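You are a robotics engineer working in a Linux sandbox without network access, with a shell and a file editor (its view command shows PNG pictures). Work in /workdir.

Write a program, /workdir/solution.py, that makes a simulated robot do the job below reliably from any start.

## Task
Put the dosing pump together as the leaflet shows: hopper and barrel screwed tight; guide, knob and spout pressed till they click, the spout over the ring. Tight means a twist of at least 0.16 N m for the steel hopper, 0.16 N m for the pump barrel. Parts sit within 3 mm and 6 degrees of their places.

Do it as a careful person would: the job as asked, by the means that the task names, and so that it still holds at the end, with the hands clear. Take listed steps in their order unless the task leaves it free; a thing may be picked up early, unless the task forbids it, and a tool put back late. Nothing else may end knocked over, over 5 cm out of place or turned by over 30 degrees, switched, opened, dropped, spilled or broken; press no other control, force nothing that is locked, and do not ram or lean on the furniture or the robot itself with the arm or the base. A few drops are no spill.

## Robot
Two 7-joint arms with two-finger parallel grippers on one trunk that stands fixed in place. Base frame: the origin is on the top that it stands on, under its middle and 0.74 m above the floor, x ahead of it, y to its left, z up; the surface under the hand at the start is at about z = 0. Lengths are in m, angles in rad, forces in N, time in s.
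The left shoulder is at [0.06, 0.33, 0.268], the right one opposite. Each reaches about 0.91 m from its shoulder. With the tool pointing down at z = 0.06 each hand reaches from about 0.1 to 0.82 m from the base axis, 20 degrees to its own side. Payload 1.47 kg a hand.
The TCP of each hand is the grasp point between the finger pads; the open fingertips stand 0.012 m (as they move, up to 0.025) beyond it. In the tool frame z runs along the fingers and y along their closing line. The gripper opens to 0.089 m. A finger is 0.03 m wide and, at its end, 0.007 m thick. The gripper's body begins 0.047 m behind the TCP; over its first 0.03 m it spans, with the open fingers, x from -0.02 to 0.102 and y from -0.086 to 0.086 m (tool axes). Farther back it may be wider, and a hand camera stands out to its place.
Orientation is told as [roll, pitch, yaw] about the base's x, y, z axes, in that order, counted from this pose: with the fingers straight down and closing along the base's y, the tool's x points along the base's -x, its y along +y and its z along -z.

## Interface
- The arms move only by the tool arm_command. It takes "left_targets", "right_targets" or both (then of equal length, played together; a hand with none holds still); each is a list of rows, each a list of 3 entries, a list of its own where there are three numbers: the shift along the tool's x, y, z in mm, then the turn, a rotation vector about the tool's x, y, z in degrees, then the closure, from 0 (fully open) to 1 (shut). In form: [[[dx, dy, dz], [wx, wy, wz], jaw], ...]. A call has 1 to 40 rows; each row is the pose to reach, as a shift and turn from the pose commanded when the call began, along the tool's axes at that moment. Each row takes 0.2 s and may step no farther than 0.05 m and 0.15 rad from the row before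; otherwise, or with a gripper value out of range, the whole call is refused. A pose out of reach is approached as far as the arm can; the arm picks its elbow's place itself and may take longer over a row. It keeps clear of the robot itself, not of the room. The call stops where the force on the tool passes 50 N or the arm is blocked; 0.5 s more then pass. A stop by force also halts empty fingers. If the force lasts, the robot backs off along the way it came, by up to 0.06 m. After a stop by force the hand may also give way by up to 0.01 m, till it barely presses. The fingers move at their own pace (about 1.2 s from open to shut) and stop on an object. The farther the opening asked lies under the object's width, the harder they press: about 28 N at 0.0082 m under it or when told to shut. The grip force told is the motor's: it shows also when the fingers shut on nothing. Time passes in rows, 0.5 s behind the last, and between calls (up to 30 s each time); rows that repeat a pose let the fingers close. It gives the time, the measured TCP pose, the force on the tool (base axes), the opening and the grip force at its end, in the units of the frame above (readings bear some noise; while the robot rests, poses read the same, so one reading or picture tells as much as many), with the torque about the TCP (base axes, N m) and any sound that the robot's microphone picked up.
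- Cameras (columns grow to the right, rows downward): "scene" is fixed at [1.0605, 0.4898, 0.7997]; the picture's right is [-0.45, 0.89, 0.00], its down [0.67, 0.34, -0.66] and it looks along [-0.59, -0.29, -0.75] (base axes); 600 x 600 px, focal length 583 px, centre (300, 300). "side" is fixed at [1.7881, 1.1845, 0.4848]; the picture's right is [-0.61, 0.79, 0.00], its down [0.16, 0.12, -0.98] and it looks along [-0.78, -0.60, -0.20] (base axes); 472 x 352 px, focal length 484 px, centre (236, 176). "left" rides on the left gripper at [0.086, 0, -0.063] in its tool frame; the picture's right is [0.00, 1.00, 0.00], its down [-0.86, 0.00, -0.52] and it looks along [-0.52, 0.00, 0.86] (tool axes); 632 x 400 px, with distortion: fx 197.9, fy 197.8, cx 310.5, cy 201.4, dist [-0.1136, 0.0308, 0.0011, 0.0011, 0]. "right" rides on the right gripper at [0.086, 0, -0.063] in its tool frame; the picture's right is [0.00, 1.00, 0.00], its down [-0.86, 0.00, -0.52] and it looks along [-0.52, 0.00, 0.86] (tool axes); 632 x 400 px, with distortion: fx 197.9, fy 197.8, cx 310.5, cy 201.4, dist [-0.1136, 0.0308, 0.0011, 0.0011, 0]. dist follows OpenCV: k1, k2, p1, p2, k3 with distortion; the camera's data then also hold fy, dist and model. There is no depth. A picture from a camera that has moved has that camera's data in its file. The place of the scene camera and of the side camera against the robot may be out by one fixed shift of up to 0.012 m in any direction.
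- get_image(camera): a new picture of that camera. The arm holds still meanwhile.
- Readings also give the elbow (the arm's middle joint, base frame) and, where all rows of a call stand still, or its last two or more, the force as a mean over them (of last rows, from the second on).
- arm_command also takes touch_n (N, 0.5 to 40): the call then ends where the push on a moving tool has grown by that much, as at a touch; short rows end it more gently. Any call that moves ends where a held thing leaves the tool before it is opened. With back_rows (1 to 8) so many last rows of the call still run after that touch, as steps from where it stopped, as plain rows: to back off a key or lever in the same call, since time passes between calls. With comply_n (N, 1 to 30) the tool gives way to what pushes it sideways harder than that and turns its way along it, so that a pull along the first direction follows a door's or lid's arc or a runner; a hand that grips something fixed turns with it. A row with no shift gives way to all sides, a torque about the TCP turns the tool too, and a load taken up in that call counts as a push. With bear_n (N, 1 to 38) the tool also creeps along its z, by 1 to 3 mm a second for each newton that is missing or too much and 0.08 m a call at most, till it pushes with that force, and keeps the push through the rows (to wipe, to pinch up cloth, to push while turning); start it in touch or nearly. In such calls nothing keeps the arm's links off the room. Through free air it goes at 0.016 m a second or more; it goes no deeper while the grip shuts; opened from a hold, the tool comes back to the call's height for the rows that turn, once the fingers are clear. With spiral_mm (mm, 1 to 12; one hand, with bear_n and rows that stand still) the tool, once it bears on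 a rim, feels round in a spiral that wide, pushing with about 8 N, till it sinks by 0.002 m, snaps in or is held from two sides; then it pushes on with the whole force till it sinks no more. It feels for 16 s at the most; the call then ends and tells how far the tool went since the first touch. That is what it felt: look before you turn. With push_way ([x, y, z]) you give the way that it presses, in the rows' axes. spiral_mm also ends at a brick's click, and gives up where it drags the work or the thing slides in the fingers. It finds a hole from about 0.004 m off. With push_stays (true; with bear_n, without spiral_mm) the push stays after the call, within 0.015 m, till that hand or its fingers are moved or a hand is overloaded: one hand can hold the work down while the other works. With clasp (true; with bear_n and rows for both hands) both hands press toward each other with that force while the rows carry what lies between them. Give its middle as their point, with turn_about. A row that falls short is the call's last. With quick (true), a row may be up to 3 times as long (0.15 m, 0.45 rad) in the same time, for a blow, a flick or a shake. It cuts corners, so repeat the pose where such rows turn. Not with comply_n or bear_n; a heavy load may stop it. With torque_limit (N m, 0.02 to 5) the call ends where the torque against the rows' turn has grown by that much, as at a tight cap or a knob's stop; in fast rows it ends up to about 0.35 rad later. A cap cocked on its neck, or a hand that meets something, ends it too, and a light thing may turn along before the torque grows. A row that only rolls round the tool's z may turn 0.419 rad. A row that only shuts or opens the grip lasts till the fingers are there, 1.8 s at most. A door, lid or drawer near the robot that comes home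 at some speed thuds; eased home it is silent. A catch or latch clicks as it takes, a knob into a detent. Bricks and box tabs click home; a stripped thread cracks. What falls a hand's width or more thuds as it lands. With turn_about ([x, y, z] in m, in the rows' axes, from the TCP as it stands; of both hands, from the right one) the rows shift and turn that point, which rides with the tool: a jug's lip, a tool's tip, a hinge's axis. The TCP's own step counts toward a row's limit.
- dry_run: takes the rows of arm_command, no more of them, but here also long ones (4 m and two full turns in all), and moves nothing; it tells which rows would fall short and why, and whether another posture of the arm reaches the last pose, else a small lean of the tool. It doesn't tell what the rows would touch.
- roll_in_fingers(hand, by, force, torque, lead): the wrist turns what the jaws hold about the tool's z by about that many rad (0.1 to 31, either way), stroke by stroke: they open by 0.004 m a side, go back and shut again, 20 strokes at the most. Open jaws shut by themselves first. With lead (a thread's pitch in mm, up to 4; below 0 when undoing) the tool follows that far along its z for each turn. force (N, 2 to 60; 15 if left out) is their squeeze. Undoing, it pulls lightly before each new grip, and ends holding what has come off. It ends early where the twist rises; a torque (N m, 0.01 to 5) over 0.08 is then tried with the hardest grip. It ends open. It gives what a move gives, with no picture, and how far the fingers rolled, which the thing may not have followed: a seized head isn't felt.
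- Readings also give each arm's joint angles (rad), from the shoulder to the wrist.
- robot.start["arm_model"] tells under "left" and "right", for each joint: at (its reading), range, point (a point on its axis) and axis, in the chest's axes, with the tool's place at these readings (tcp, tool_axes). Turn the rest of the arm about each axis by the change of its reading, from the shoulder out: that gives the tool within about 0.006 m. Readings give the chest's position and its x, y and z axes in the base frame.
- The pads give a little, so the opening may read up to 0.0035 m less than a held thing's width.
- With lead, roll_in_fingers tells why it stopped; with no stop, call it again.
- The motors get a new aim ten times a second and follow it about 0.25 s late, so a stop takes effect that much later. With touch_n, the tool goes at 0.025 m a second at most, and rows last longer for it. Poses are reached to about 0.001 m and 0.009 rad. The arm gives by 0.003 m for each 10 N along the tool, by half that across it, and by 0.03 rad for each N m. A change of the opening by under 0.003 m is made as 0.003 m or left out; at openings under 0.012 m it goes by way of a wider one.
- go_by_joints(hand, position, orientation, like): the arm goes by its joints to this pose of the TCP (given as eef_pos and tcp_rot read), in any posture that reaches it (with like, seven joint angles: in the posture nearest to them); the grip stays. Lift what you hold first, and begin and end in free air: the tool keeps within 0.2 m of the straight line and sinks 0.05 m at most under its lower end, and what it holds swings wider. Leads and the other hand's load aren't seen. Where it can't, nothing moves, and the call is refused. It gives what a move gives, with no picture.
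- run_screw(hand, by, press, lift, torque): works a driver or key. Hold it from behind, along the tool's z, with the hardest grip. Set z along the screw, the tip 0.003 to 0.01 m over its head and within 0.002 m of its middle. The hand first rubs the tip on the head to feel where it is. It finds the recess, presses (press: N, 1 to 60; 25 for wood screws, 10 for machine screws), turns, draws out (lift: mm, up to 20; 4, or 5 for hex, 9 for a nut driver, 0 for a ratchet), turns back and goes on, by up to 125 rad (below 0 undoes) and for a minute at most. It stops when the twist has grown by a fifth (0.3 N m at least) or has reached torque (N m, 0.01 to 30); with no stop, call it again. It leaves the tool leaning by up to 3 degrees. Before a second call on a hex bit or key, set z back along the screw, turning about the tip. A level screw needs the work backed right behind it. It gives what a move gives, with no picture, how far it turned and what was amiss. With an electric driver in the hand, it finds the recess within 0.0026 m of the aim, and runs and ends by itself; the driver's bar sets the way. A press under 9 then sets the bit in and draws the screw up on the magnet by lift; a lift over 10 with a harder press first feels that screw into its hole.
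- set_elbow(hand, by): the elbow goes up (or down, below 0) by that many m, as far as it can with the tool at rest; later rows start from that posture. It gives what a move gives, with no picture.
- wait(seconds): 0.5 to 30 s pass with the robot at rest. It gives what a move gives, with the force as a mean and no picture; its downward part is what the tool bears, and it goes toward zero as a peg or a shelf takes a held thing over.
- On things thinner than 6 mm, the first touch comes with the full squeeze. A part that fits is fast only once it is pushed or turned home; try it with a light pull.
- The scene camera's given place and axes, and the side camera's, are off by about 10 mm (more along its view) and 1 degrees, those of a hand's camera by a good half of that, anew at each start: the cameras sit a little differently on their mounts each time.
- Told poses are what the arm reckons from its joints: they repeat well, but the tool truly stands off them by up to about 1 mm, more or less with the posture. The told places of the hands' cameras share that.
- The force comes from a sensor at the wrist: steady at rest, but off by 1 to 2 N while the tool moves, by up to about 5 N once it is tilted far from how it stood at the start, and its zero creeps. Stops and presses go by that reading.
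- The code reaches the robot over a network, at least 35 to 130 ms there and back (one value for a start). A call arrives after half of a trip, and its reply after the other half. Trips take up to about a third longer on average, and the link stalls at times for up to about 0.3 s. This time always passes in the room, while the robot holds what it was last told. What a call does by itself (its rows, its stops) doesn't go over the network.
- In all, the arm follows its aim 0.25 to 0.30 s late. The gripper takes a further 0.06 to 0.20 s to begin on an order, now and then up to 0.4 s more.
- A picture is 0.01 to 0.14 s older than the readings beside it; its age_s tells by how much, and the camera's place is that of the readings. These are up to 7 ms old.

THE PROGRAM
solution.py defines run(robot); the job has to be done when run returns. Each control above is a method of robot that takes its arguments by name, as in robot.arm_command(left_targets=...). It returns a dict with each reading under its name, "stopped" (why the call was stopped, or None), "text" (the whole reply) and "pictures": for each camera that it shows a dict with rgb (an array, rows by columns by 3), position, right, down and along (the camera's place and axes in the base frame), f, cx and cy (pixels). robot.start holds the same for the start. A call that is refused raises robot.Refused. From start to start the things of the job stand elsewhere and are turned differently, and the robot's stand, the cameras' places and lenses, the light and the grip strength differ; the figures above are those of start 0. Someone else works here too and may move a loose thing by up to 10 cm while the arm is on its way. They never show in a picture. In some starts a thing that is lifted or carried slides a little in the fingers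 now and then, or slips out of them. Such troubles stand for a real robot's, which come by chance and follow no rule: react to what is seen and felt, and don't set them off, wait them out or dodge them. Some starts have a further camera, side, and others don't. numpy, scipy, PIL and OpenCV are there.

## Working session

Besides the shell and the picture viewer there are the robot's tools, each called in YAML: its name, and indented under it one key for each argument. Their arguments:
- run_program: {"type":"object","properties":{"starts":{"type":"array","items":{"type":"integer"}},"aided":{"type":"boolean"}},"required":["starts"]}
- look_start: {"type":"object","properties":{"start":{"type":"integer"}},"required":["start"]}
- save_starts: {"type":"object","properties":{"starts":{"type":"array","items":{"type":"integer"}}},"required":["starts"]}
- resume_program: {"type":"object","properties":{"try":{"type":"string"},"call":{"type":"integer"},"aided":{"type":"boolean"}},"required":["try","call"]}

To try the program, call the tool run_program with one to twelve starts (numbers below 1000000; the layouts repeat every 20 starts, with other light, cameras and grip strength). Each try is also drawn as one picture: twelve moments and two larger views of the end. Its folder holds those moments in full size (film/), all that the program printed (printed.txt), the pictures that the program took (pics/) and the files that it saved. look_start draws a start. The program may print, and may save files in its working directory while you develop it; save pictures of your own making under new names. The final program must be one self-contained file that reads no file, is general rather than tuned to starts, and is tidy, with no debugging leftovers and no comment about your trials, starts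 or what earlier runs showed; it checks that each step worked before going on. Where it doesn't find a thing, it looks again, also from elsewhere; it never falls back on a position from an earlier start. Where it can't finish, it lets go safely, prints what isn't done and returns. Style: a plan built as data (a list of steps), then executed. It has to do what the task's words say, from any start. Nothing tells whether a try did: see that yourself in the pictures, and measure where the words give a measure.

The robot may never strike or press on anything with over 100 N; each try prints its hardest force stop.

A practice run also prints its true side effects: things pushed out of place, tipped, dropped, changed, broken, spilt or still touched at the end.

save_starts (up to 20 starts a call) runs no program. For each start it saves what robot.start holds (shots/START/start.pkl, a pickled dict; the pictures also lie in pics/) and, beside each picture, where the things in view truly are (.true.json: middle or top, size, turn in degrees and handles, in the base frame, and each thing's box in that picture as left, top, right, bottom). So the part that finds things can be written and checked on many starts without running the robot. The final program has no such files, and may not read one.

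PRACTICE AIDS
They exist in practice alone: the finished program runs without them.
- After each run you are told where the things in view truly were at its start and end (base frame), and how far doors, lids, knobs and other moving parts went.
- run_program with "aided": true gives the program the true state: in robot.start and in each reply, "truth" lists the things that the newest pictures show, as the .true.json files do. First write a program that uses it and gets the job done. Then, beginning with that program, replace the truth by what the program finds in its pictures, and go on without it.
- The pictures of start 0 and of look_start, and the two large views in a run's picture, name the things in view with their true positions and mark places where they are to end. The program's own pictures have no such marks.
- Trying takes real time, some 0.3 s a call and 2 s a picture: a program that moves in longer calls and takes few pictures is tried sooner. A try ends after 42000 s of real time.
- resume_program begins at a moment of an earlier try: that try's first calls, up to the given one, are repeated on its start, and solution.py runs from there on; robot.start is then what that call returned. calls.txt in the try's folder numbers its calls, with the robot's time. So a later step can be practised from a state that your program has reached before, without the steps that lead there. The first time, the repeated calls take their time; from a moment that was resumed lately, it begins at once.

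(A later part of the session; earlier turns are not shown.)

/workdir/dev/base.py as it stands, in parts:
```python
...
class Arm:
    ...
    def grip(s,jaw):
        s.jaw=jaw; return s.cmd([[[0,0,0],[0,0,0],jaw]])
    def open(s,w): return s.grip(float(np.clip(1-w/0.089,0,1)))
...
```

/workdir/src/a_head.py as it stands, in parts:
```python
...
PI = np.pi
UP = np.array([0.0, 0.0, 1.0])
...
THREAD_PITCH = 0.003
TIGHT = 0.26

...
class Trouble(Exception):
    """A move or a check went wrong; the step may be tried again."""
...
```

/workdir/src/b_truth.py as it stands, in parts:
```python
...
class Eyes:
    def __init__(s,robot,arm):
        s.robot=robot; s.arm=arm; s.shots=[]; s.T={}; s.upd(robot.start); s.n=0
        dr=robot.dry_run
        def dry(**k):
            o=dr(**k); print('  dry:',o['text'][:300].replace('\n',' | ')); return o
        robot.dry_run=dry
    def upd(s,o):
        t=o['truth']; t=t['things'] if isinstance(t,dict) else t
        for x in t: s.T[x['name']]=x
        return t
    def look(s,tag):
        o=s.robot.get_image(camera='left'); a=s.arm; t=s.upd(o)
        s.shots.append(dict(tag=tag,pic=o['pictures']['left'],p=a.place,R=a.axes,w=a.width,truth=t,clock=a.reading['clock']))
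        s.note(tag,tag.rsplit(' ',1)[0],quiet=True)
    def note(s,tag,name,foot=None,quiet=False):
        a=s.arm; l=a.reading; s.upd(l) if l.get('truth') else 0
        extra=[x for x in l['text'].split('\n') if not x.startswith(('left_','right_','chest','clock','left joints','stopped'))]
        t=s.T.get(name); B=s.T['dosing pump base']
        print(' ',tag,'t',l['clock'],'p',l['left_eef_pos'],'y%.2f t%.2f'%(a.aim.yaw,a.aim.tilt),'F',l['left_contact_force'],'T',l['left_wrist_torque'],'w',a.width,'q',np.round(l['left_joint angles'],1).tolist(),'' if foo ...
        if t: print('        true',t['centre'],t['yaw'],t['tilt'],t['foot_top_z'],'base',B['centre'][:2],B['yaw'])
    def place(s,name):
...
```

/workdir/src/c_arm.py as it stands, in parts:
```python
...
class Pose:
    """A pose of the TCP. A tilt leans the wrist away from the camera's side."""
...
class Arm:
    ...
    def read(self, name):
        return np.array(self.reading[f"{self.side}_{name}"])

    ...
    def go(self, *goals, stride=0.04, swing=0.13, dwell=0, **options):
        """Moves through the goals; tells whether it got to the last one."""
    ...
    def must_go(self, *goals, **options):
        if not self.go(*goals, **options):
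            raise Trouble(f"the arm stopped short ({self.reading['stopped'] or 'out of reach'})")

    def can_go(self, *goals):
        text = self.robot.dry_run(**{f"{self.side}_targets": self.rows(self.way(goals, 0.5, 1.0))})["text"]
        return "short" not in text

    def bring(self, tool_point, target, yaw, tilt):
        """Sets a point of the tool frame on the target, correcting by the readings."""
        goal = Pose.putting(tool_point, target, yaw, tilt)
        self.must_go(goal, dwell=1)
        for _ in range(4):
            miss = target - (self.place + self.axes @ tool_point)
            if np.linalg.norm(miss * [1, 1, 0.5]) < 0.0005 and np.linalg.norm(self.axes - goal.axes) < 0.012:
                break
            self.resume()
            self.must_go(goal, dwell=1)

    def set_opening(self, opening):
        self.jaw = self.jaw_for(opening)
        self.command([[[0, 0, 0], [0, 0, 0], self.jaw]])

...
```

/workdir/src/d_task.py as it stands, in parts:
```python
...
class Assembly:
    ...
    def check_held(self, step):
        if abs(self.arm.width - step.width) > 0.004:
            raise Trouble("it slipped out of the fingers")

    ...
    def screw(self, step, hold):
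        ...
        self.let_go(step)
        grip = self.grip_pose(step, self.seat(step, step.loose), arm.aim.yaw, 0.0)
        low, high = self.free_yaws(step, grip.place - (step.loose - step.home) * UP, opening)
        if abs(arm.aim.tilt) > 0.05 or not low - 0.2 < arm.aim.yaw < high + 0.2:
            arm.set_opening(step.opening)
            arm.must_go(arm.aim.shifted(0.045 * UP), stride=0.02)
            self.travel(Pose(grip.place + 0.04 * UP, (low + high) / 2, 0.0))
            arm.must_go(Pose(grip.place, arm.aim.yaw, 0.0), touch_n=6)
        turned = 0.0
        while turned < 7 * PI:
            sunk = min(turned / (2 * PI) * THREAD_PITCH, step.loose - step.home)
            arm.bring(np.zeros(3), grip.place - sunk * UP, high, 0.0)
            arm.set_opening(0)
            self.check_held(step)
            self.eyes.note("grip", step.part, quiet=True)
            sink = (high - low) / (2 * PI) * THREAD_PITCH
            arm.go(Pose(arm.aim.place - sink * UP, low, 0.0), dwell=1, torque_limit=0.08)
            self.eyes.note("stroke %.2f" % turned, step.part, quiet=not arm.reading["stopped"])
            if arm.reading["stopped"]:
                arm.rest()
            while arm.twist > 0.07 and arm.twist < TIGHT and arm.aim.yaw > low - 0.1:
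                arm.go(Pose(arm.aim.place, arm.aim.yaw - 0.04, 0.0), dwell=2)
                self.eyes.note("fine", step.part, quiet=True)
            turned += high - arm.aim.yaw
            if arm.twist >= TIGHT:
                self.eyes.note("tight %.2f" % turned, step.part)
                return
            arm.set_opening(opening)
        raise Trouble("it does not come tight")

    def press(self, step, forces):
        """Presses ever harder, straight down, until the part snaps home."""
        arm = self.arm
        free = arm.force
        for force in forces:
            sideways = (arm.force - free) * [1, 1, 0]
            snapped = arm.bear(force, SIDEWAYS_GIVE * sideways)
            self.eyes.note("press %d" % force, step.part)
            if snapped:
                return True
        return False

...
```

```bash
cd /workdir; head -120 runs/012_start0/printed.txt | cut -c1-260
```

```text
  survey t 6.1 p [0.3997, 0.2995, 0.2706] y-1.23 t0.30 F [0.2, -0.7, 0.3] T [0.07, 0.02, -0.01] w 0.0888 q [-0.2, -0.4, 0.4, 2.3, -0.1, 1.4, 2.1]   
  survey t 9.7 p [0.3001, 0.22, 0.2205] y-2.97 t0.20 F [-0.3, 0.4, 0.4] T [-0.07, -0.04, 0.0] w 0.0888 q [0.4, -0.9, 0.1, 2.8, -0.0, 1.1, 0.7]   
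  survey t 11.3 p [0.4402, 0.22, 0.2197] y-3.42 t0.30 F [-0.5, 0.5, 0.2] T [-0.07, -0.07, -0.01] w 0.0888 q [0.4, -0.4, -0.2, 2.6, -0.1, 0.7, 0.1]   
  survey t 13.4 p [0.6598, 0.2703, 0.2003] y-3.24 t0.40 F [-0.8, 0.7, 0.4] T [-0.09, -0.09, -0.03] w 0.0888 q [0.4, 0.2, -0.3, 2.0, 0.1, 0.5, -0.1]   
  survey t 16.2 p [0.6593, 0.2196, 0.1999] y-4.52 t0.30 F [-0.1, 0.6, -0.3] T [-0.1, -0.01, 0.0] w 0.0888 q [0.1, 0.4, -0.0, 1.6, 0.4, 1.1, -1.5]   
  survey t 19.4 p [0.539, 0.2201, 0.1994] y-5.97 t0.00 F [0.3, 0.1, -0.1] T [0.0, 0.04, 0.0] w 0.0888 q [0.1, 0.1, 0.1, 2.0, -0.0, 1.0, -2.6]   
  survey t 22.0 p [0.519, 0.2001, 0.2007] y-4.82 t0.00 F [0.1, 0.1, -0.1] T [-0.01, 0.03, 0.0] w 0.0888 q [0.2, 0.1, 0.1, 2.1, -0.0, 1.0, -1.4]   
  survey t 25.2 p [0.5492, 0.2196, 0.2003] y-3.36 t0.00 F [0.0, 0.0, -0.1] T [0.0, 0.0, 0.0] w 0.0888 q [0.2, 0.1, 0.0, 2.0, -0.0, 1.1, 0.0]   
  survey t 28.2 p [0.4995, 0.2399, 0.2] y-1.94 t0.00 F [0.3, 0.0, 0.1] T [0.0, 0.04, 0.01] w 0.0888 q [0.2, -0.0, -0.0, 2.2, 0.0, 1.0, 1.4]   
== inlet valve
  dry: every row is in reach
  inlet valve above t 33.4 p [0.6674, 0.3337, 0.1496] y-3.14 t0.00 F [0.0, 0.2, 0.0] T [-0.02, 0.0, 0.0] w 0.0349 q [0.0, 0.5, -0.0, 1.5, 0.0, 1.1, -0.0]   
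        true [0.754, 0.334, 0.018] 174.0 0 [0.004, 0.032] base [0.517, 0.175] 13.0
  inlet valve near t 35.2 p [0.7532, 0.3344, 0.0845] y-3.14 t0.00 F [-0.1, 0.0, 0.5] T [0.0, -0.01, 0.01] w 0.0349 q [0.0, 1.0, -0.0, 1.0, 0.0, 1.2, -0.0]   
        true [0.754, 0.334, 0.018] 174.0 0 [0.004, 0.032] base [0.517, 0.175] 13.0
  inlet valve gripped t 41.0 p [0.7543, 0.3334, 0.044] y-3.14 t0.00 F [0.2, -0.3, 0.9] T [-0.03, 0.02, 0.0] w 0.0127 q [0.0, 1.0, -0.0, 1.0, 0.0, 1.1, -0.0]   
        true [0.754, 0.333, 0.018] 174.0 0 [0.004, 0.032] base [0.517, 0.175] 13.0
  dry: every row is in reach
  inlet valve aside t 46.6 p [0.3971, 0.2013, 0.2556] y-3.51 t0.00 F [0.2, 0.1, -0.3] T [-0.01, 0.03, -0.01] w 0.0127 q [0.2, -0.4, 0.1, 2.3, 0.1, 1.2, -0.0]   
        true [0.396, 0.201, 0.23] 152.0 0 [0.216, 0.244] base [0.517, 0.175] 13.0
   hold inlet valve [-0.0002 -0.      0.04  ] [-0.0008  0.0005  0.0396] 0
  inlet valve over t 48.4 p [0.4528, 0.1804, 0.1421] y-3.51 t0.00 F [0.1, 0.0, -0.3] T [0.0, 0.02, 0.0] w 0.0127 q [0.2, -0.0, 0.1, 2.4, 0.0, 0.8, -0.0]   
        true [0.452, 0.18, 0.116] 152.0 0 [0.102, 0.13] base [0.517, 0.175] 13.0
   hold inlet valve [-0.0002 -0.      0.04  ] [-0.0005  0.0005  0.0401] 0
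  lowered t 55.6 p [0.4527, 0.1802, 0.118] y-3.50 t0.01 F [0.0, 0.2, 0.8] T [0.01, 0.03, 0.0] w 0.0127 q [0.2, 0.0, 0.1, 2.4, -0.0, 0.7, 0.0] [0.4527 0.1802 0.078 ] stopped in row 1 (left hand): the force on the tool changed by as much as was asked; the comman
        true [0.452, 0.18, 0.092] 152.0 0 [0.078, 0.106] base [0.517, 0.175] 13.0
  let go t 56.9 p [0.4526, 0.1802, 0.1179] y-3.50 t0.00 F [0.2, 0.0, 0.2] T [0.01, 0.03, 0.0] w 0.0248 q [0.2, 0.0, 0.1, 2.4, -0.0, 0.7, 0.0]   
        true [0.452, 0.18, 0.092] 152.0 0 [0.078, 0.106] base [0.517, 0.175] 13.0
  inlet valve fitted t 59.6 p [0.4527, 0.1798, 0.1629] y-3.50 t0.00 F [0.0, 0.2, 0.1] T [-0.01, 0.0, 0.0] w 0.0547 q [0.2, -0.1, 0.1, 2.3, 0.0, 0.9, -0.0]   
        true [0.452, 0.18, 0.092] 152.0 0 [0.078, 0.106] base [0.517, 0.175] 13.0
== steel hopper
  dry: every row is in reach
  steel hopper above t 63.9 p [0.7625, 0.2154, 0.1511] y-3.30 t0.40 F [-0.4, 0.7, 0.4] T [-0.09, -0.05, -0.04] w 0.0888 q [0.1, 0.6, 0.0, 1.5, -0.0, 0.6, 0.0]   
        true [0.816, 0.207, 0.053] 174.0 0 [0.004, 0.102] base [0.517, 0.175] 13.0
  steel hopper near t 65.5 p [0.8128, 0.2073, 0.1311] y-3.30 t0.40 F [-0.5, 0.7, 0.3] T [-0.09, -0.05, -0.04] w 0.0888 q [0.1, 0.9, 0.0, 1.2, -0.0, 0.7, 0.0]   
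        true [0.816, 0.207, 0.053] 174.0 0 [0.004, 0.102] base [0.517, 0.175] 13.0
  steel hopper gripped t 73.8 p [0.813, 0.2077, 0.0924] y-3.30 t0.40 F [-1.4, 1.9, 1.2] T [0.0, 0.03, -0.02] w 0.0588 q [0.1, 0.9, 0.0, 1.2, -0.0, 0.6, 0.0]   
        true [0.816, 0.206, 0.053] 174.0 1 [0.004, 0.103] base [0.517, 0.175] 13.0
  dry: every row is in reach
  steel hopper aside t 79.5 p [0.3937, 0.2033, 0.3032] y-3.51 t0.40 F [-0.6, 0.9, -1.7] T [-0.1, -0.08, -0.02] w 0.0588 q [0.2, -0.7, 0.1, 2.6, 0.1, 0.9, -0.1]   
        true [0.397, 0.202, 0.264] 163.0 1 [0.215, 0.314] base [0.517, 0.175] 13.0
   hold steel hopper [-0.0316  0.      0.0826] [-0.0311 -0.0004  0.0826] 1
  steel hopper over t 81.3 p [0.4493, 0.181, 0.2066] y-3.51 t0.40 F [-0.7, 1.0, -1.7] T [-0.12, -0.07, -0.04] w 0.0588 q [0.2, -0.4, 0.1, 2.6, 0.1, 0.5, -0.1]   
        true [0.452, 0.179, 0.168] 163.0 1 [0.118, 0.217] base [0.517, 0.175] 13.0
   hold steel hopper [-0.0316  0.      0.0826] [-0.0315  0.0007  0.0829] 1
  lowered t 88.9 p [0.4486, 0.1816, 0.173] y-3.51 t0.40 F [-0.2, 0.7, -1.8] T [-0.08, -0.08, -0.06] w 0.0588 q [0.2, -0.3, 0.2, 2.7, 0.1, 0.4, -0.1] [0.4518 0.1807 0.0846] stopped in row 1 (left hand): the force on the tool changed by as much as was asked; the
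        true [0.452, 0.18, 0.133] 163.0 0 [0.084, 0.182] base [0.517, 0.175] 13.0
  let go t 90.2 p [0.4486, 0.1816, 0.173] y-3.51 t0.40 F [-0.7, 0.9, 0.5] T [-0.11, -0.07, -0.04] w 0.0713 q [0.2, -0.3, 0.2, 2.7, 0.1, 0.4, -0.1]   
        true [0.452, 0.18, 0.133] 163.0 0 [0.084, 0.182] base [0.517, 0.175] 13.0
  grip t 105.9 p [0.4525, 0.181, 0.1728] y-2.71 t0.00 F [0.0, 0.0, 0.3] T [0.0, 0.0, -0.01] w 0.0575 q [0.2, -0.1, 0.2, 2.3, 0.0, 0.9, 0.8]   
        true [0.452, 0.18, 0.133] 163.0 0 [0.084, 0.182] base [0.517, 0.175] 13.0
  stroke 0.00 t 110.2 p [0.4521, 0.1799, 0.1716] y-4.31 t0.00 F [-0.8, -2.6, 0.3] T [0.01, 0.0, 0.04] w 0.0575 q [0.2, -0.1, 0.1, 2.3, 0.0, 0.9, -0.8]   
        true [0.452, 0.18, 0.133] 71.0 0 [0.084, 0.182] base [0.517, 0.175] 13.0
  grip t 119.1 p [0.4519, 0.1807, 0.1721] y-2.71 t0.00 F [0.2, 0.1, 0.2] T [-0.01, -0.01, 0.02] w 0.0573 q [0.2, -0.1, 0.2, 2.3, 0.0, 0.9, 0.8]   
        true [0.452, 0.18, 0.133] 71.0 0 [0.084, 0.182] base [0.517, 0.175] 13.0
  stroke 1.60 t 122.9 p [0.4518, 0.1804, 0.1714] y-4.31 t0.00 F [-0.1, 0.1, 0.2] T [-0.01, -0.01, -0.03] w 0.0573 q [0.2, -0.1, 0.1, 2.3, 0.0, 0.9, -0.8]   
        true [0.452, 0.18, 0.132] -21.0 0 [0.083, 0.181] base [0.517, 0.175] 13.0
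  grip t 131.8 p [0.4517, 0.1806, 0.1717] y-2.71 t0.00 F [0.3, 0.0, 0.2] T [0.02, 0.03, -0.01] w 0.0573 q [0.2, -0.1, 0.2, 2.3, 0.0, 0.9, 0.8]   
        true [0.452, 0.18, 0.132] -21.0 0 [0.083, 0.181] base [0.517, 0.175] 13.0
  stroke 3.20 t 137.3 p [0.4518, 0.1806, 0.1709] y-4.31 t0.00 F [0.2, 0.1, 0.2] T [-0.01, 0.02, -0.01] w 0.0573 q [0.2, -0.1, 0.1, 2.3, 0.0, 0.9, -0.8]   
        true [0.452, 0.18, 0.131] -113.0 0 [0.082, 0.18] base [0.517, 0.175] 13.0
  grip t 147.0 p [0.452, 0.1807, 0.1704] y-2.71 t0.00 F [0.2, 0.0, 0.4] T [0.01, 0.03, 0.0] w 0.0575 q [0.2, -0.1, 0.2, 2.3, 0.0, 0.9, 0.8]   
        true [0.452, 0.18, 0.131] -113.0 0 [0.082, 0.18] base [0.517, 0.175] 13.0
  stroke 4.80 t 150.8 p [0.4519, 0.1805, 0.1695] y-4.31 t0.00 F [-2.6, -0.6, 1.2] T [0.0, -0.02, 0.02] w 0.0575 q [0.2, -0.1, 0.1, 2.3, 0.0, 0.9, -0.8]   
        true [0.452, 0.18, 0.13] 156.0 0 [0.081, 0.179] base [0.517, 0.175] 13.0
  grip t 157.2 p [0.4524, 0.181, 0.1698] y-2.71 t0.00 F [0.2, -0.1, 0.4] T [0.01, 0.04, -0.01] w 0.058 q [0.2, -0.1, 0.2, 2.3, 0.0, 0.9, 0.8]   
        true [0.452, 0.18, 0.13] 156.0 0 [0.081, 0.179] base [0.517, 0.175] 13.0
  stroke 6.40 t 161.8 p [0.4519, 0.1802, 0.1691] y-4.31 t0.00 F [-0.8, -2.8, 0.3] T [0.02, 0.0, 0.04] w 0.058 q [0.2, -0.1, 0.1, 2.3, 0.0, 0.9, -0.8]   
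        true [0.452, 0.18, 0.13] 64.0 0 [0.08, 0.179] base [0.517, 0.175] 13.0
  grip t 169.5 p [0.4516, 0.1807, 0.1689] y-2.71 t0.00 F [-1.7, 2.2, 0.9] T [-0.02, 0.0, -0.04] w 0.0584 q [0.2, -0.1, 0.2, 2.3, 0.0, 0.9, 0.8]   
        true [0.452, 0.18, 0.13] 64.0 0 [0.08, 0.179] base [0.517, 0.175] 13.0
  stroke 8.00 t 174.1 p [0.4517, 0.1806, 0.1683] y-4.31 t0.00 F [-0.1, 0.5, 0.2] T [0.01, 0.02, -0.05] w 0.0584 q [0.2, -0.1, 0.1, 2.3, 0.0, 0.9, -0.8]   
        true [0.452, 0.18, 0.129] -28.0 0 [0.08, 0.178] base [0.517, 0.175] 13.0
  grip t 184.8 p [0.4524, 0.1808, 0.1686] y-2.71 t0.00 F [-1.9, 2.3, 1.1] T [0.0, -0.04, -0.02] w 0.0584 q [0.2, -0.1, 0.2, 2.3, 0.0, 0.9, 0.8]   
        true [0.452, 0.18, 0.129] -28.0 0 [0.08, 0.178] base [0.517, 0.175] 13.0
  stroke 9.60 t 190.6 p [0.4518, 0.1803, 0.1678] y-4.31 t0.00 F [-2.8, -0.7, 1.0] T [0.0, -0.06, 0.03] w 0.0584 q [0.2, -0.1, 0.1, 2.3, 0.0, 0.9, -0.8]   
        true [0.452, 0.18, 0.128] -120.0 0 [0.079, 0.177] base [0.517, 0.175] 13.0
  grip t 198.4 p [0.452, 0.1806, 0.1681] y-2.71 t0.00 F [0.0, -0.1, 0.2] T [0.05, -0.01, 0.0] w 0.0588 q [0.2, -0.1, 0.2, 2.3, 0.0, 0.9, 0.8]   
        true [0.452, 0.18, 0.128] -120.0 0 [0.079, 0.177] base [0.517, 0.175] 13.0
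  stroke 11.20 t 201.8 p [0.452, 0.1804, 0.1677] y-3.68 t-0.00 F [0.1, 0.2, 0.1] T [0.02, 0.0, -0.11] w 0.0588 q [0.2, -0.1, 0.2, 2.3, 0.0, 0.9, -0.2]  stopped in row 10 (left hand): the torque grew by the amount asked; the commanded pose is now the measured o
        true [0.452, 0.18, 0.128] -176.0 0 [0.079, 0.177] base [0.517, 0.175] 13.0
  grip t 208.6 p [0.4519, 0.1808, 0.1673] y-2.71 t0.00 F [0.0, 0.1, 0.3] T [0.03, -0.01, 0.0] w 0.058 q [0.2, -0.1, 0.2, 2.3, 0.0, 0.9, 0.8]   
        true [0.452, 0.18, 0.128] -175.0 0 [0.079, 0.177] base [0.517, 0.175] 13.0
  stroke 12.18 t 209.5 p [0.4519, 0.1808, 0.1673] y-2.71 t-0.00 F [0.1, 0.0, 0.3] T [0.04, -0.01, -0.1] w 0.058 q [0.2, -0.1, 0.2, 2.3, 0.0, 0.9, 0.8]  stopped in row 2 (left hand): the torque grew by the amount asked; the commanded pose is now the measured on
        true [0.452, 0.18, 0.128] -176.0 0 [0.079, 0.177] base [0.517, 0.175] 13.0
  grip t 214.6 p [0.4519, 0.1808, 0.1672] y-2.71 t0.00 F [0.1, -0.2, 0.3] T [0.04, -0.01, 0.0] w 0.0584 q [0.2, -0.1, 0.2, 2.3, 0.0, 0.9, 0.8]   
        true [0.452, 0.18, 0.128] -176.0 0 [0.079, 0.177] base [0.517, 0.175] 13.0
  stroke 12.18 t 215.5 p [0.4519, 0.1808, 0.1672] y-2.73 t-0.00 F [-0.1, 0.0, 0.5] T [0.03, -0.02, -0.11] w 0.0584 q [0.2, -0.1, 0.2, 2.3, 0.0, 0.9, 0.8]  stopped in row 2 (left hand): the torque grew by the amount asked; the commanded pose is now the measured
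        true [0.452, 0.18, 0.127] -177.0 0 [0.078, 0.176] base [0.517, 0.175] 13.0
  grip t 220.8 p [0.4519, 0.1808, 0.1671] y-2.71 t0.00 F [-0.1, -0.1, 0.3] T [0.01, -0.03, -0.01] w 0.0584 q [0.2, -0.1, 0.2, 2.3, 0.0, 0.9, 0.8]   
        true [0.452, 0.18, 0.127] -177.0 0 [0.078, 0.176] base [0.517, 0.175] 13.0
  stroke 12.20 t 221.7 p [0.4519, 0.1808, 0.1671] y-2.72 t-0.00 F [0.0, 0.1, 0.3] T [0.03, 0.0, -0.16] w 0.0584 q [0.2, -0.1, 0.2, 2.3, 0.0, 0.9, 0.8]  stopped in row 2 (left hand): the torque grew by the amount asked; the commanded pose is now the measured on
        true [0.452, 0.18, 0.127] -178.0 0 [0.078, 0.176] base [0.517, 0.175] 13.0
  grip t 227.0 p [0.4519, 0.1809, 0.167] y-2.71 t0.00 F [0.1, -0.1, 0.3] T [0.01, 0.0, -0.01] w 0.0584 q [0.2, -0.1, 0.2, 2.3, 0.0, 0.9, 0.8]   
        true [0.452, 0.18, 0.127] -178.0 0 [0.078, 0.176] base [0.517, 0.175] 13.0
  stroke 12.22 t 227.9 p [0.4519, 0.1809, 0.167] y-2.72 t-0.00 F [-0.1, 0.2, 0.5] T [0.03, 0.0, -0.17] w 0.0584 q [0.2, -0.1, 0.2, 2.3, 0.0, 0.9, 0.8]  stopped in row 2 (left hand): the torque grew by the amount asked; the commanded pose is now the measured on
        true [0.452, 0.18, 0.127] -180.0 0 [0.078, 0.176] base [0.517, 0.175] 13.0
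  grip t 233.2 p [0.452, 0.1809, 0.167] y-2.71 t0.00 F [0.0, -0.1, 0.5] T [0.03, -0.01, 0.0] w 0.0588 q [0.2, -0.1, 0.2, 2.3, 0.0, 0.9, 0.8]   
        true [0.452, 0.18, 0.127] -179.0 0 [0.078, 0.176] base [0.517, 0.175] 13.0
  stroke 12.24 t 234.1 p [0.452, 0.1809, 0.167] y-2.72 t-0.00 F [0.0, 0.2, 0.3] T [0.02, -0.01, -0.18] w 0.0588 q [0.2, -0.1, 0.2, 2.3, 0.0, 0.9, 0.8]  stopped in row 2 (left hand): the torque grew by the amount asked; the commanded pose is now the measured on
        true [0.452, 0.18, 0.127] 179.0 0 [0.078, 0.176] base [0.517, 0.175] 13.0
  grip t 239.4 p [0.452, 0.1809, 0.1669] y-2.71 t0.00 F [0.1, -0.1, 0.3] T [0.02, -0.01, 0.0] w 0.0588 q [0.2, -0.1, 0.2, 2.3, 0.0, 0.9, 0.8]   
        true [0.452, 0.18, 0.127] 180.0 0 [0.078, 0.176] base [0.517, 0.175] 13.0
  stroke 12.25 t 240.3 p [0.452, 0.1809, 0.1669] y-2.71 t-0.00 F [-0.1, 0.3, 0.4] T [0.02, -0.03, -0.18] w 0.0588 q [0.2, -0.1, 0.2, 2.3, 0.0, 0.9, 0.8]  stopped in row 2 (left hand): the torque grew by the amount asked; the commanded pose is now the measured 
        true [0.452, 0.18, 0.127] 179.0 0 [0.078, 0.176] base [0.517, 0.175] 13.0
  grip t 245.7 p [0.452, 0.1809, 0.1668] y-2.71 t0.00 F [0.0, -0.1, 0.2] T [0.0, -0.01, -0.01] w 0.0588 q [0.2, -0.1, 0.2, 2.3, 0.0, 0.9, 0.8]   
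        true [0.452, 0.18, 0.127] 179.0 0 [0.078, 0.176] base [0.517, 0.175] 13.0
  stroke 12.26 t 246.6 p [0.452, 0.1809, 0.1668] y-2.71 t-0.00 F [-0.1, 0.1, 0.3] T [0.05, -0.03, -0.19] w 0.0588 q [0.2, -0.1, 0.2, 2.3, 0.0, 0.9, 0.8]  stopped in row 2 (left hand): the torque grew by the amount asked; the commanded pose is now the measured 
        true [0.452, 0.18, 0.127] 179.0 0 [0.078, 0.176] base [0.517, 0.175] 13.0
  grip t 254.0 p [0.4518, 0.1809, 0.1675] y-2.71 t0.00 F [-0.1, 0.0, 0.2] T [0.01, -0.02, 0.0] w 0.0588 q [0.2, -0.1, 0.2, 2.3, 0.0, 0.9, 0.8]   
        true [0.452, 0.18, 0.127] 179.0 0 [0.078, 0.176] base [0.517, 0.175] 13.0
  stroke 12.26 t 254.9 p [0.4518, 0.1809, 0.1675] y-2.72 t0.01 F [-0.1, 0.3, 0.4] T [0.02, -0.03, -0.2] w 0.0588 q [0.2, -0.1, 0.2, 2.3, 0.0, 0.9, 0.8]  stopped in row 2 (left hand): the torque grew by the amount asked; the commanded pose is now the measured o
        true [0.452, 0.18, 0.127] 178.0 0 [0.078, 0.176] base [0.517, 0.175] 13.0
  grip t 262.3 p [0.4516, 0.1807, 0.1676] y-2.71 t0.00 F [-0.1, 0.0, 0.3] T [0.02, 0.0, -0.01] w 0.0588 q [0.2, -0.1, 0.2, 2.3, 0.0, 0.9, 0.8]   
        true [0.452, 0.18, 0.127] 178.0 0 [0.078, 0.176] base [0.517, 0.175] 13.0
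  stroke 12.28 t 263.2 p [0.4516, 0.1807, 0.1676] y-2.73 t0.01 F [0.0, 0.2, 0.3] T [0.04, -0.04, -0.2] w 0.0588 q [0.2, -0.1, 0.2, 2.3, 0.0, 0.9, 0.8]  stopped in row 2 (left hand): the torque grew by the amount asked; the commanded pose is now the measured on
        true [0.452, 0.18, 0.127] 177.0 0 [0.078, 0.176] base [0.517, 0.175] 13.0
  grip t 268.4 p [0.4518, 0.1808, 0.1675] y-2.71 t0.00 F [-0.1, 0.0, 0.3] T [0.01, 0.0, -0.01] w 0.0588 q [0.2, -0.1, 0.2, 2.3, 0.0, 0.9, 0.8]   
        true [0.452, 0.18, 0.127] 177.0 0 [0.078, 0.176] base [0.517, 0.175] 13.0
  stroke 12.30 t 269.3 p [0.4518, 0.1808, 0.1675] y-2.71 t-0.00 F [-0.1, 0.1, 0.3] T [0.04, -0.02, -0.21] w 0.0588 q [0.2, -0.1, 0.2, 2.3, 0.0, 0.9, 0.8]  stopped in row 2 (left hand): the torque grew by the amount asked; the commanded pose is now the measured
```

```bash
cd /workdir; grep -E "turn|fine|stroke|roll" runs/007_start4/printed.txt | cut -c1-220 | tail -22; echo; grep -E "turn|fine" runs/008_start4/printed.txt | cut -c1-200 | tail -16
```

```text
turn t 105.4 p [0.5234, 0.1572, 0.1725] r [0.003, 0.0, 2.7] F [0.0, 0.0, 0.1] T [-0.02, -0.01, 0.06] w 0.0581 27.8   
turn t 106.5 p [0.5234, 0.1572, 0.1725] r [0.003, 0.0, 2.672] F [0.0, 0.1, 0.3] T [-0.03, 0.0, 0.08] w 0.0581 27.7   
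turn t 107.8 p [0.5234, 0.1572, 0.1725] r [0.004, 0.0, 2.642] F [0.0, 0.1, 0.3] T [-0.03, -0.01, 0.1] w 0.0581 27.9   
turn t 109.0 p [0.5234, 0.1572, 0.1725] r [0.004, 0.0, 2.613] F [-0.1, 0.0, 0.1] T [-0.02, -0.01, 0.12] w 0.0581 27.9   
turn t 110.2 p [0.5234, 0.1572, 0.1725] r [0.003, 0.0, 2.581] F [-0.1, -0.3, -0.1] T [0.01, -0.02, 0.13] w 0.0581 27.2   
turn t 111.4 p [0.5234, 0.1572, 0.1724] r [0.004, 0.0, 2.55] F [0.2, -0.1, -0.1] T [-0.04, 0.03, 0.16] w 0.0581 27.6   
turn t 112.6 p [0.5234, 0.1572, 0.1724] r [0.003, 0.0, 2.522] F [-0.3, -0.3, -0.2] T [0.02, -0.05, 0.16] w 0.0581 27.4   
turn t 113.8 p [0.5234, 0.1572, 0.1724] r [0.004, 0.0, 2.492] F [0.1, 0.0, 0.0] T [-0.02, 0.01, 0.17] w 0.0581 27.6   
turn t 115.0 p [0.5234, 0.1572, 0.1724] r [0.003, 0.0, 2.466] F [-0.1, -0.3, -0.2] T [0.01, -0.01, 0.21] w 0.0581 28.0   
turn t 116.2 p [0.5233, 0.1573, 0.1724] r [0.002, 0.001, 2.435] F [-0.3, 0.3, 0.2] T [-0.05, -0.04, 0.22] w 0.0581 27.8   
turn t 117.5 p [0.5232, 0.1573, 0.1724] r [0.002, 0.002, 2.401] F [-0.4, 0.0, 0.0] T [0.02, -0.03, 0.23] w 0.0581 27.5   
turn t 118.8 p [0.5231, 0.1574, 0.1724] r [0.002, 0.001, 2.372] F [-0.8, 0.3, -0.3] T [-0.02, -0.05, 0.23] w 0.0581 27.8   
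turn t 120.0 p [0.523, 0.1575, 0.1724] r [0.002, 0.002, 2.344] F [-0.8, 0.3, -0.2] T [0.0, -0.03, 0.24] w 0.0577 27.1   
turn t 121.2 p [0.5228, 0.1577, 0.1723] r [0.002, 0.002, 2.316] F [-0.6, 0.1, -0.2] T [0.04, -0.01, 0.25] w 0.0577 26.7   
turn t 122.4 p [0.5227, 0.1579, 0.1723] r [0.002, 0.002, 2.288] F [-0.6, 0.1, 0.0] T [0.05, 0.0, 0.24] w 0.0577 26.8   
turn t 123.6 p [0.5233, 0.1572, 0.1724] r [0.002, 0.0, 2.251] F [-0.1, -0.2, 0.1] T [0.01, -0.02, 0.13] w 0.0573 25.8   
turn t 124.8 p [0.5232, 0.1573, 0.1724] r [0.001, 0.0, 2.229] F [-0.3, 0.2, 0.2] T [-0.08, -0.01, 0.3] w 0.0573 25.6   
turn t 126.0 p [0.5232, 0.1573, 0.1724] r [0.002, 0.0, 2.199] F [-0.4, -0.2, 0.0] T [-0.03, -0.05, 0.29] w 0.0573 25.4   
turn t 127.2 p [0.5232, 0.1573, 0.1723] r [0.002, 0.0, 2.168] F [0.0, -0.2, -0.2] T [-0.02, 0.0, 0.28] w 0.0573 25.7   
turn t 128.4 p [0.5232, 0.1573, 0.1723] r [0.001, 0.0, 2.15] F [-0.2, -0.7, 0.0] T [0.0, -0.01, 0.66] w 0.0569 25.0   
turn t 129.7 p [0.5229, 0.1578, 0.1723] r [0.002, 0.0, 2.126] F [-1.5, 0.8, 0.3] T [-0.03, 0.02, 0.97] w 0.0573 25.9   
turn t 130.9 p [0.523, 0.1573, 0.1723] r [0.002, 0.0, 2.095] F [-0.1, -1.8, 0.0] T [0.03, -0.02, 0.94] w 0.0577 27.0   

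turn t 190.5 p [0.4943, 0.2213, 0.1646] r [0.0, -0.002, -1.749] F [-0.2, 0.2, 0.1] T [-0.01, -0.03, 0.02] w 0.0316 27.9   
turn t 199.4 p [0.4942, 0.2212, 0.1646] r [0.001, -0.002, -1.749] F [-0.2, -0.1, -0.3] T [0.01, -0.04, 0.0] w 0.0312 28.0   
turn t 207.8 p [0.494, 0.2212, 0.1636] r [0.002, -0.002, -1.751] F [-0.3, -0.5, -0.2] T [0.06, -0.03, 0.03] w 0.0316 27.6   
turn t 215.4 p [0.494, 0.2212, 0.1636] r [0.003, -0.004, -1.752] F [-0.8, 0.2, 0.1] T [-0.02, -0.12, -0.02] w 0.032 27.9   
turn t 225.1 p [0.4942, 0.2213, 0.1625] r [0.0, -0.002, -1.751] F [0.1, 0.2, -0.2] T [-0.04, -0.01, -0.02] w 0.0316 28.2   
turn t 232.8 p [0.4941, 0.2211, 0.1624] r [0.001, -0.004, -1.751] F [0.0, -0.1, -0.1] T [0.01, 0.01, 0.02] w 0.0312 28.0   
turn t 241.2 p [0.4941, 0.221, 0.1614] r [0.002, -0.003, -1.749] F [-0.3, 0.1, -0.2] T [0.0, -0.04, 0.02] w 0.032 27.7   
turn t 250.0 p [0.4941, 0.2212, 0.1613] r [0.002, -0.004, -1.747] F [-0.5, -0.3, 0.0] T [0.06, -0.08, 0.03] w 0.0316 27.7   
turn t 257.0 p [0.4942, 0.221, 0.1608] r [0.003, -0.004, -1.365] F [-0.3, 0.0, -0.1] T [0.0, -0.03, -0.12] w 0.0308 27.9 stopped in row 9 (left hand): the torque grew by the amount asked; the commande
fine t 258.2 p [0.4942, 0.221, 0.1607] r [0.004, -0.003, -1.398] F [0.0, -0.2, 0.1] T [-0.01, 0.0, 0.15] w 0.0308 27.5   
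fine t 259.4 p [0.4942, 0.221, 0.1607] r [0.003, -0.004, -1.436] F [-0.1, -0.4, -0.2] T [0.01, -0.02, 0.17] w 0.0308 28.2   
fine t 260.6 p [0.4942, 0.2209, 0.1607] r [0.002, -0.004, -1.477] F [0.5, -0.4, -0.2] T [0.02, 0.07, 0.17] w 0.0308 28.1   
fine t 261.9 p [0.4942, 0.2209, 0.1607] r [0.002, -0.003, -1.515] F [-0.1, -0.2, 0.0] T [0.01, -0.02, 0.21] w 0.0308 27.8   
fine t 263.0 p [0.4942, 0.2209, 0.1607] r [0.002, -0.003, -1.548] F [0.2, -0.3, 0.0] T [0.01, 0.03, 0.23] w 0.0308 28.2   
fine t 264.2 p [0.4942, 0.2209, 0.1606] r [0.002, -0.004, -1.593] F [-0.3, -0.5, -0.3] T [0.02, -0.04, 0.26] w 0.0308 27.7   
fine t 265.4 p [0.4942, 0.2209, 0.1606] r [0.002, -0.004, -1.63] F [0.0, -0.4, -0.2] T [0.01, -0.01, 0.28] w 0.0308 27.7   
```

```bash
cd /workdir; python3 - <<'E'
import re
s=open('src/d_task.py').read()
a=s.index("        turned = 0.0\n"); b=s.index("    def press(self")
s=s[:a]+'''        turned = 0.0
        for _ in range(int(7 * PI / (high - low)) + 3):
            sunk = min(turned / (2 * PI) * THREAD_PITCH, step.loose - step.home)
            arm.bring(np.zeros(3), grip.place - sunk * UP, high, 0.0, 0.001)
            idle = arm.twist
            arm.set_opening(0)
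            self.check_held(step)
            self.eyes.note("grip", step.part, quiet=True)
            sink = (high - low) / (2 * PI) * THREAD_PITCH
            free = arm.go(Pose(arm.aim.place - sink * UP, low, 0.0), torque_limit=0.08)
            self.eyes.note("stroke %.2f" % turned, step.part)
            tight = not free and self.tighten(low, idle)
            turned += high - arm.aim.yaw
            if tight:
                self.eyes.note("tight %.2f" % turned, step.part)
                return
            arm.set_opening(opening)
        raise Trouble("it does not come tight")

    def tighten(self, low, idle):
        """Turns on in small steps, reading the twist at rest, until that is well over what is asked."""
        arm, twists = self.arm, [0.0]
        while arm.aim.yaw > low - 0.05 and len(twists) < 30 and (len(twists) < 6 or max(twists[-3:]) > 0.06):
            arm.must_go(Pose(arm.aim.place, arm.aim.yaw - 0.035, 0.0), dwell=2)
            twists.append(arm.twist - idle)
            self.eyes.note("fine", "", quiet=True)
            if min(twists[-2:]) >= TIGHT or twists[-1] >= 1.5 * TIGHT:
                return True
        return False

'''+s[b:]
open('src/d_task.py','w').write(s)
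s=open('src/a_head.py').read().replace('TIGHT = 0.26','TIGHT = 0.22'); open('src/a_head.py','w').write(s)
s=open('src/c_arm.py').read()
s=s.replace('return "short" not in text','return "every row is in reach" in text').replace("def bring(self, tool_point, target, yaw, tilt):","def bring(self, tool_point, target, yaw, tilt, within=0.0005):").replace("< 0.0005 and","< within and")
open('src/c_arm.py','w').write(s)
s=open('src/b_truth.py').read()
s=s.replace("        robot.dry_run=dry\n","""        robot.dry_run=dry
        ac=robot.arm_command
        def cmd(**k):
            s.n+=1
            if s.n>900: raise RuntimeError('too many calls')
            return ac(**k)
        robot.arm_command=cmd
""").replace("o=dr(**k); print('  dry:',o['text'][:300].replace('\\n',' | ')); return o","o=dr(**k); 'every row is in' in o['text'] or print('  dry:',o['text'][:300].replace('\\n',' | ')); return o")
s=s.replace("l['stopped'] or '',extra or ''","(l['stopped'] or '')[15:90],extra or ''")
s=s.replace("        if t: print('        true'","        if t and (not quiet or tag.endswith('fitted')): print('        true'")
open('src/b_truth.py','w').write(s)
E
cat > build_aided.sh <<'E'
cat src/a_head.py src/b_truth.py src/c_arm.py src/d_task.py > solution.py; python3 -c "import solution"
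E
sh build_aided.sh
```

```text
(no output)
```

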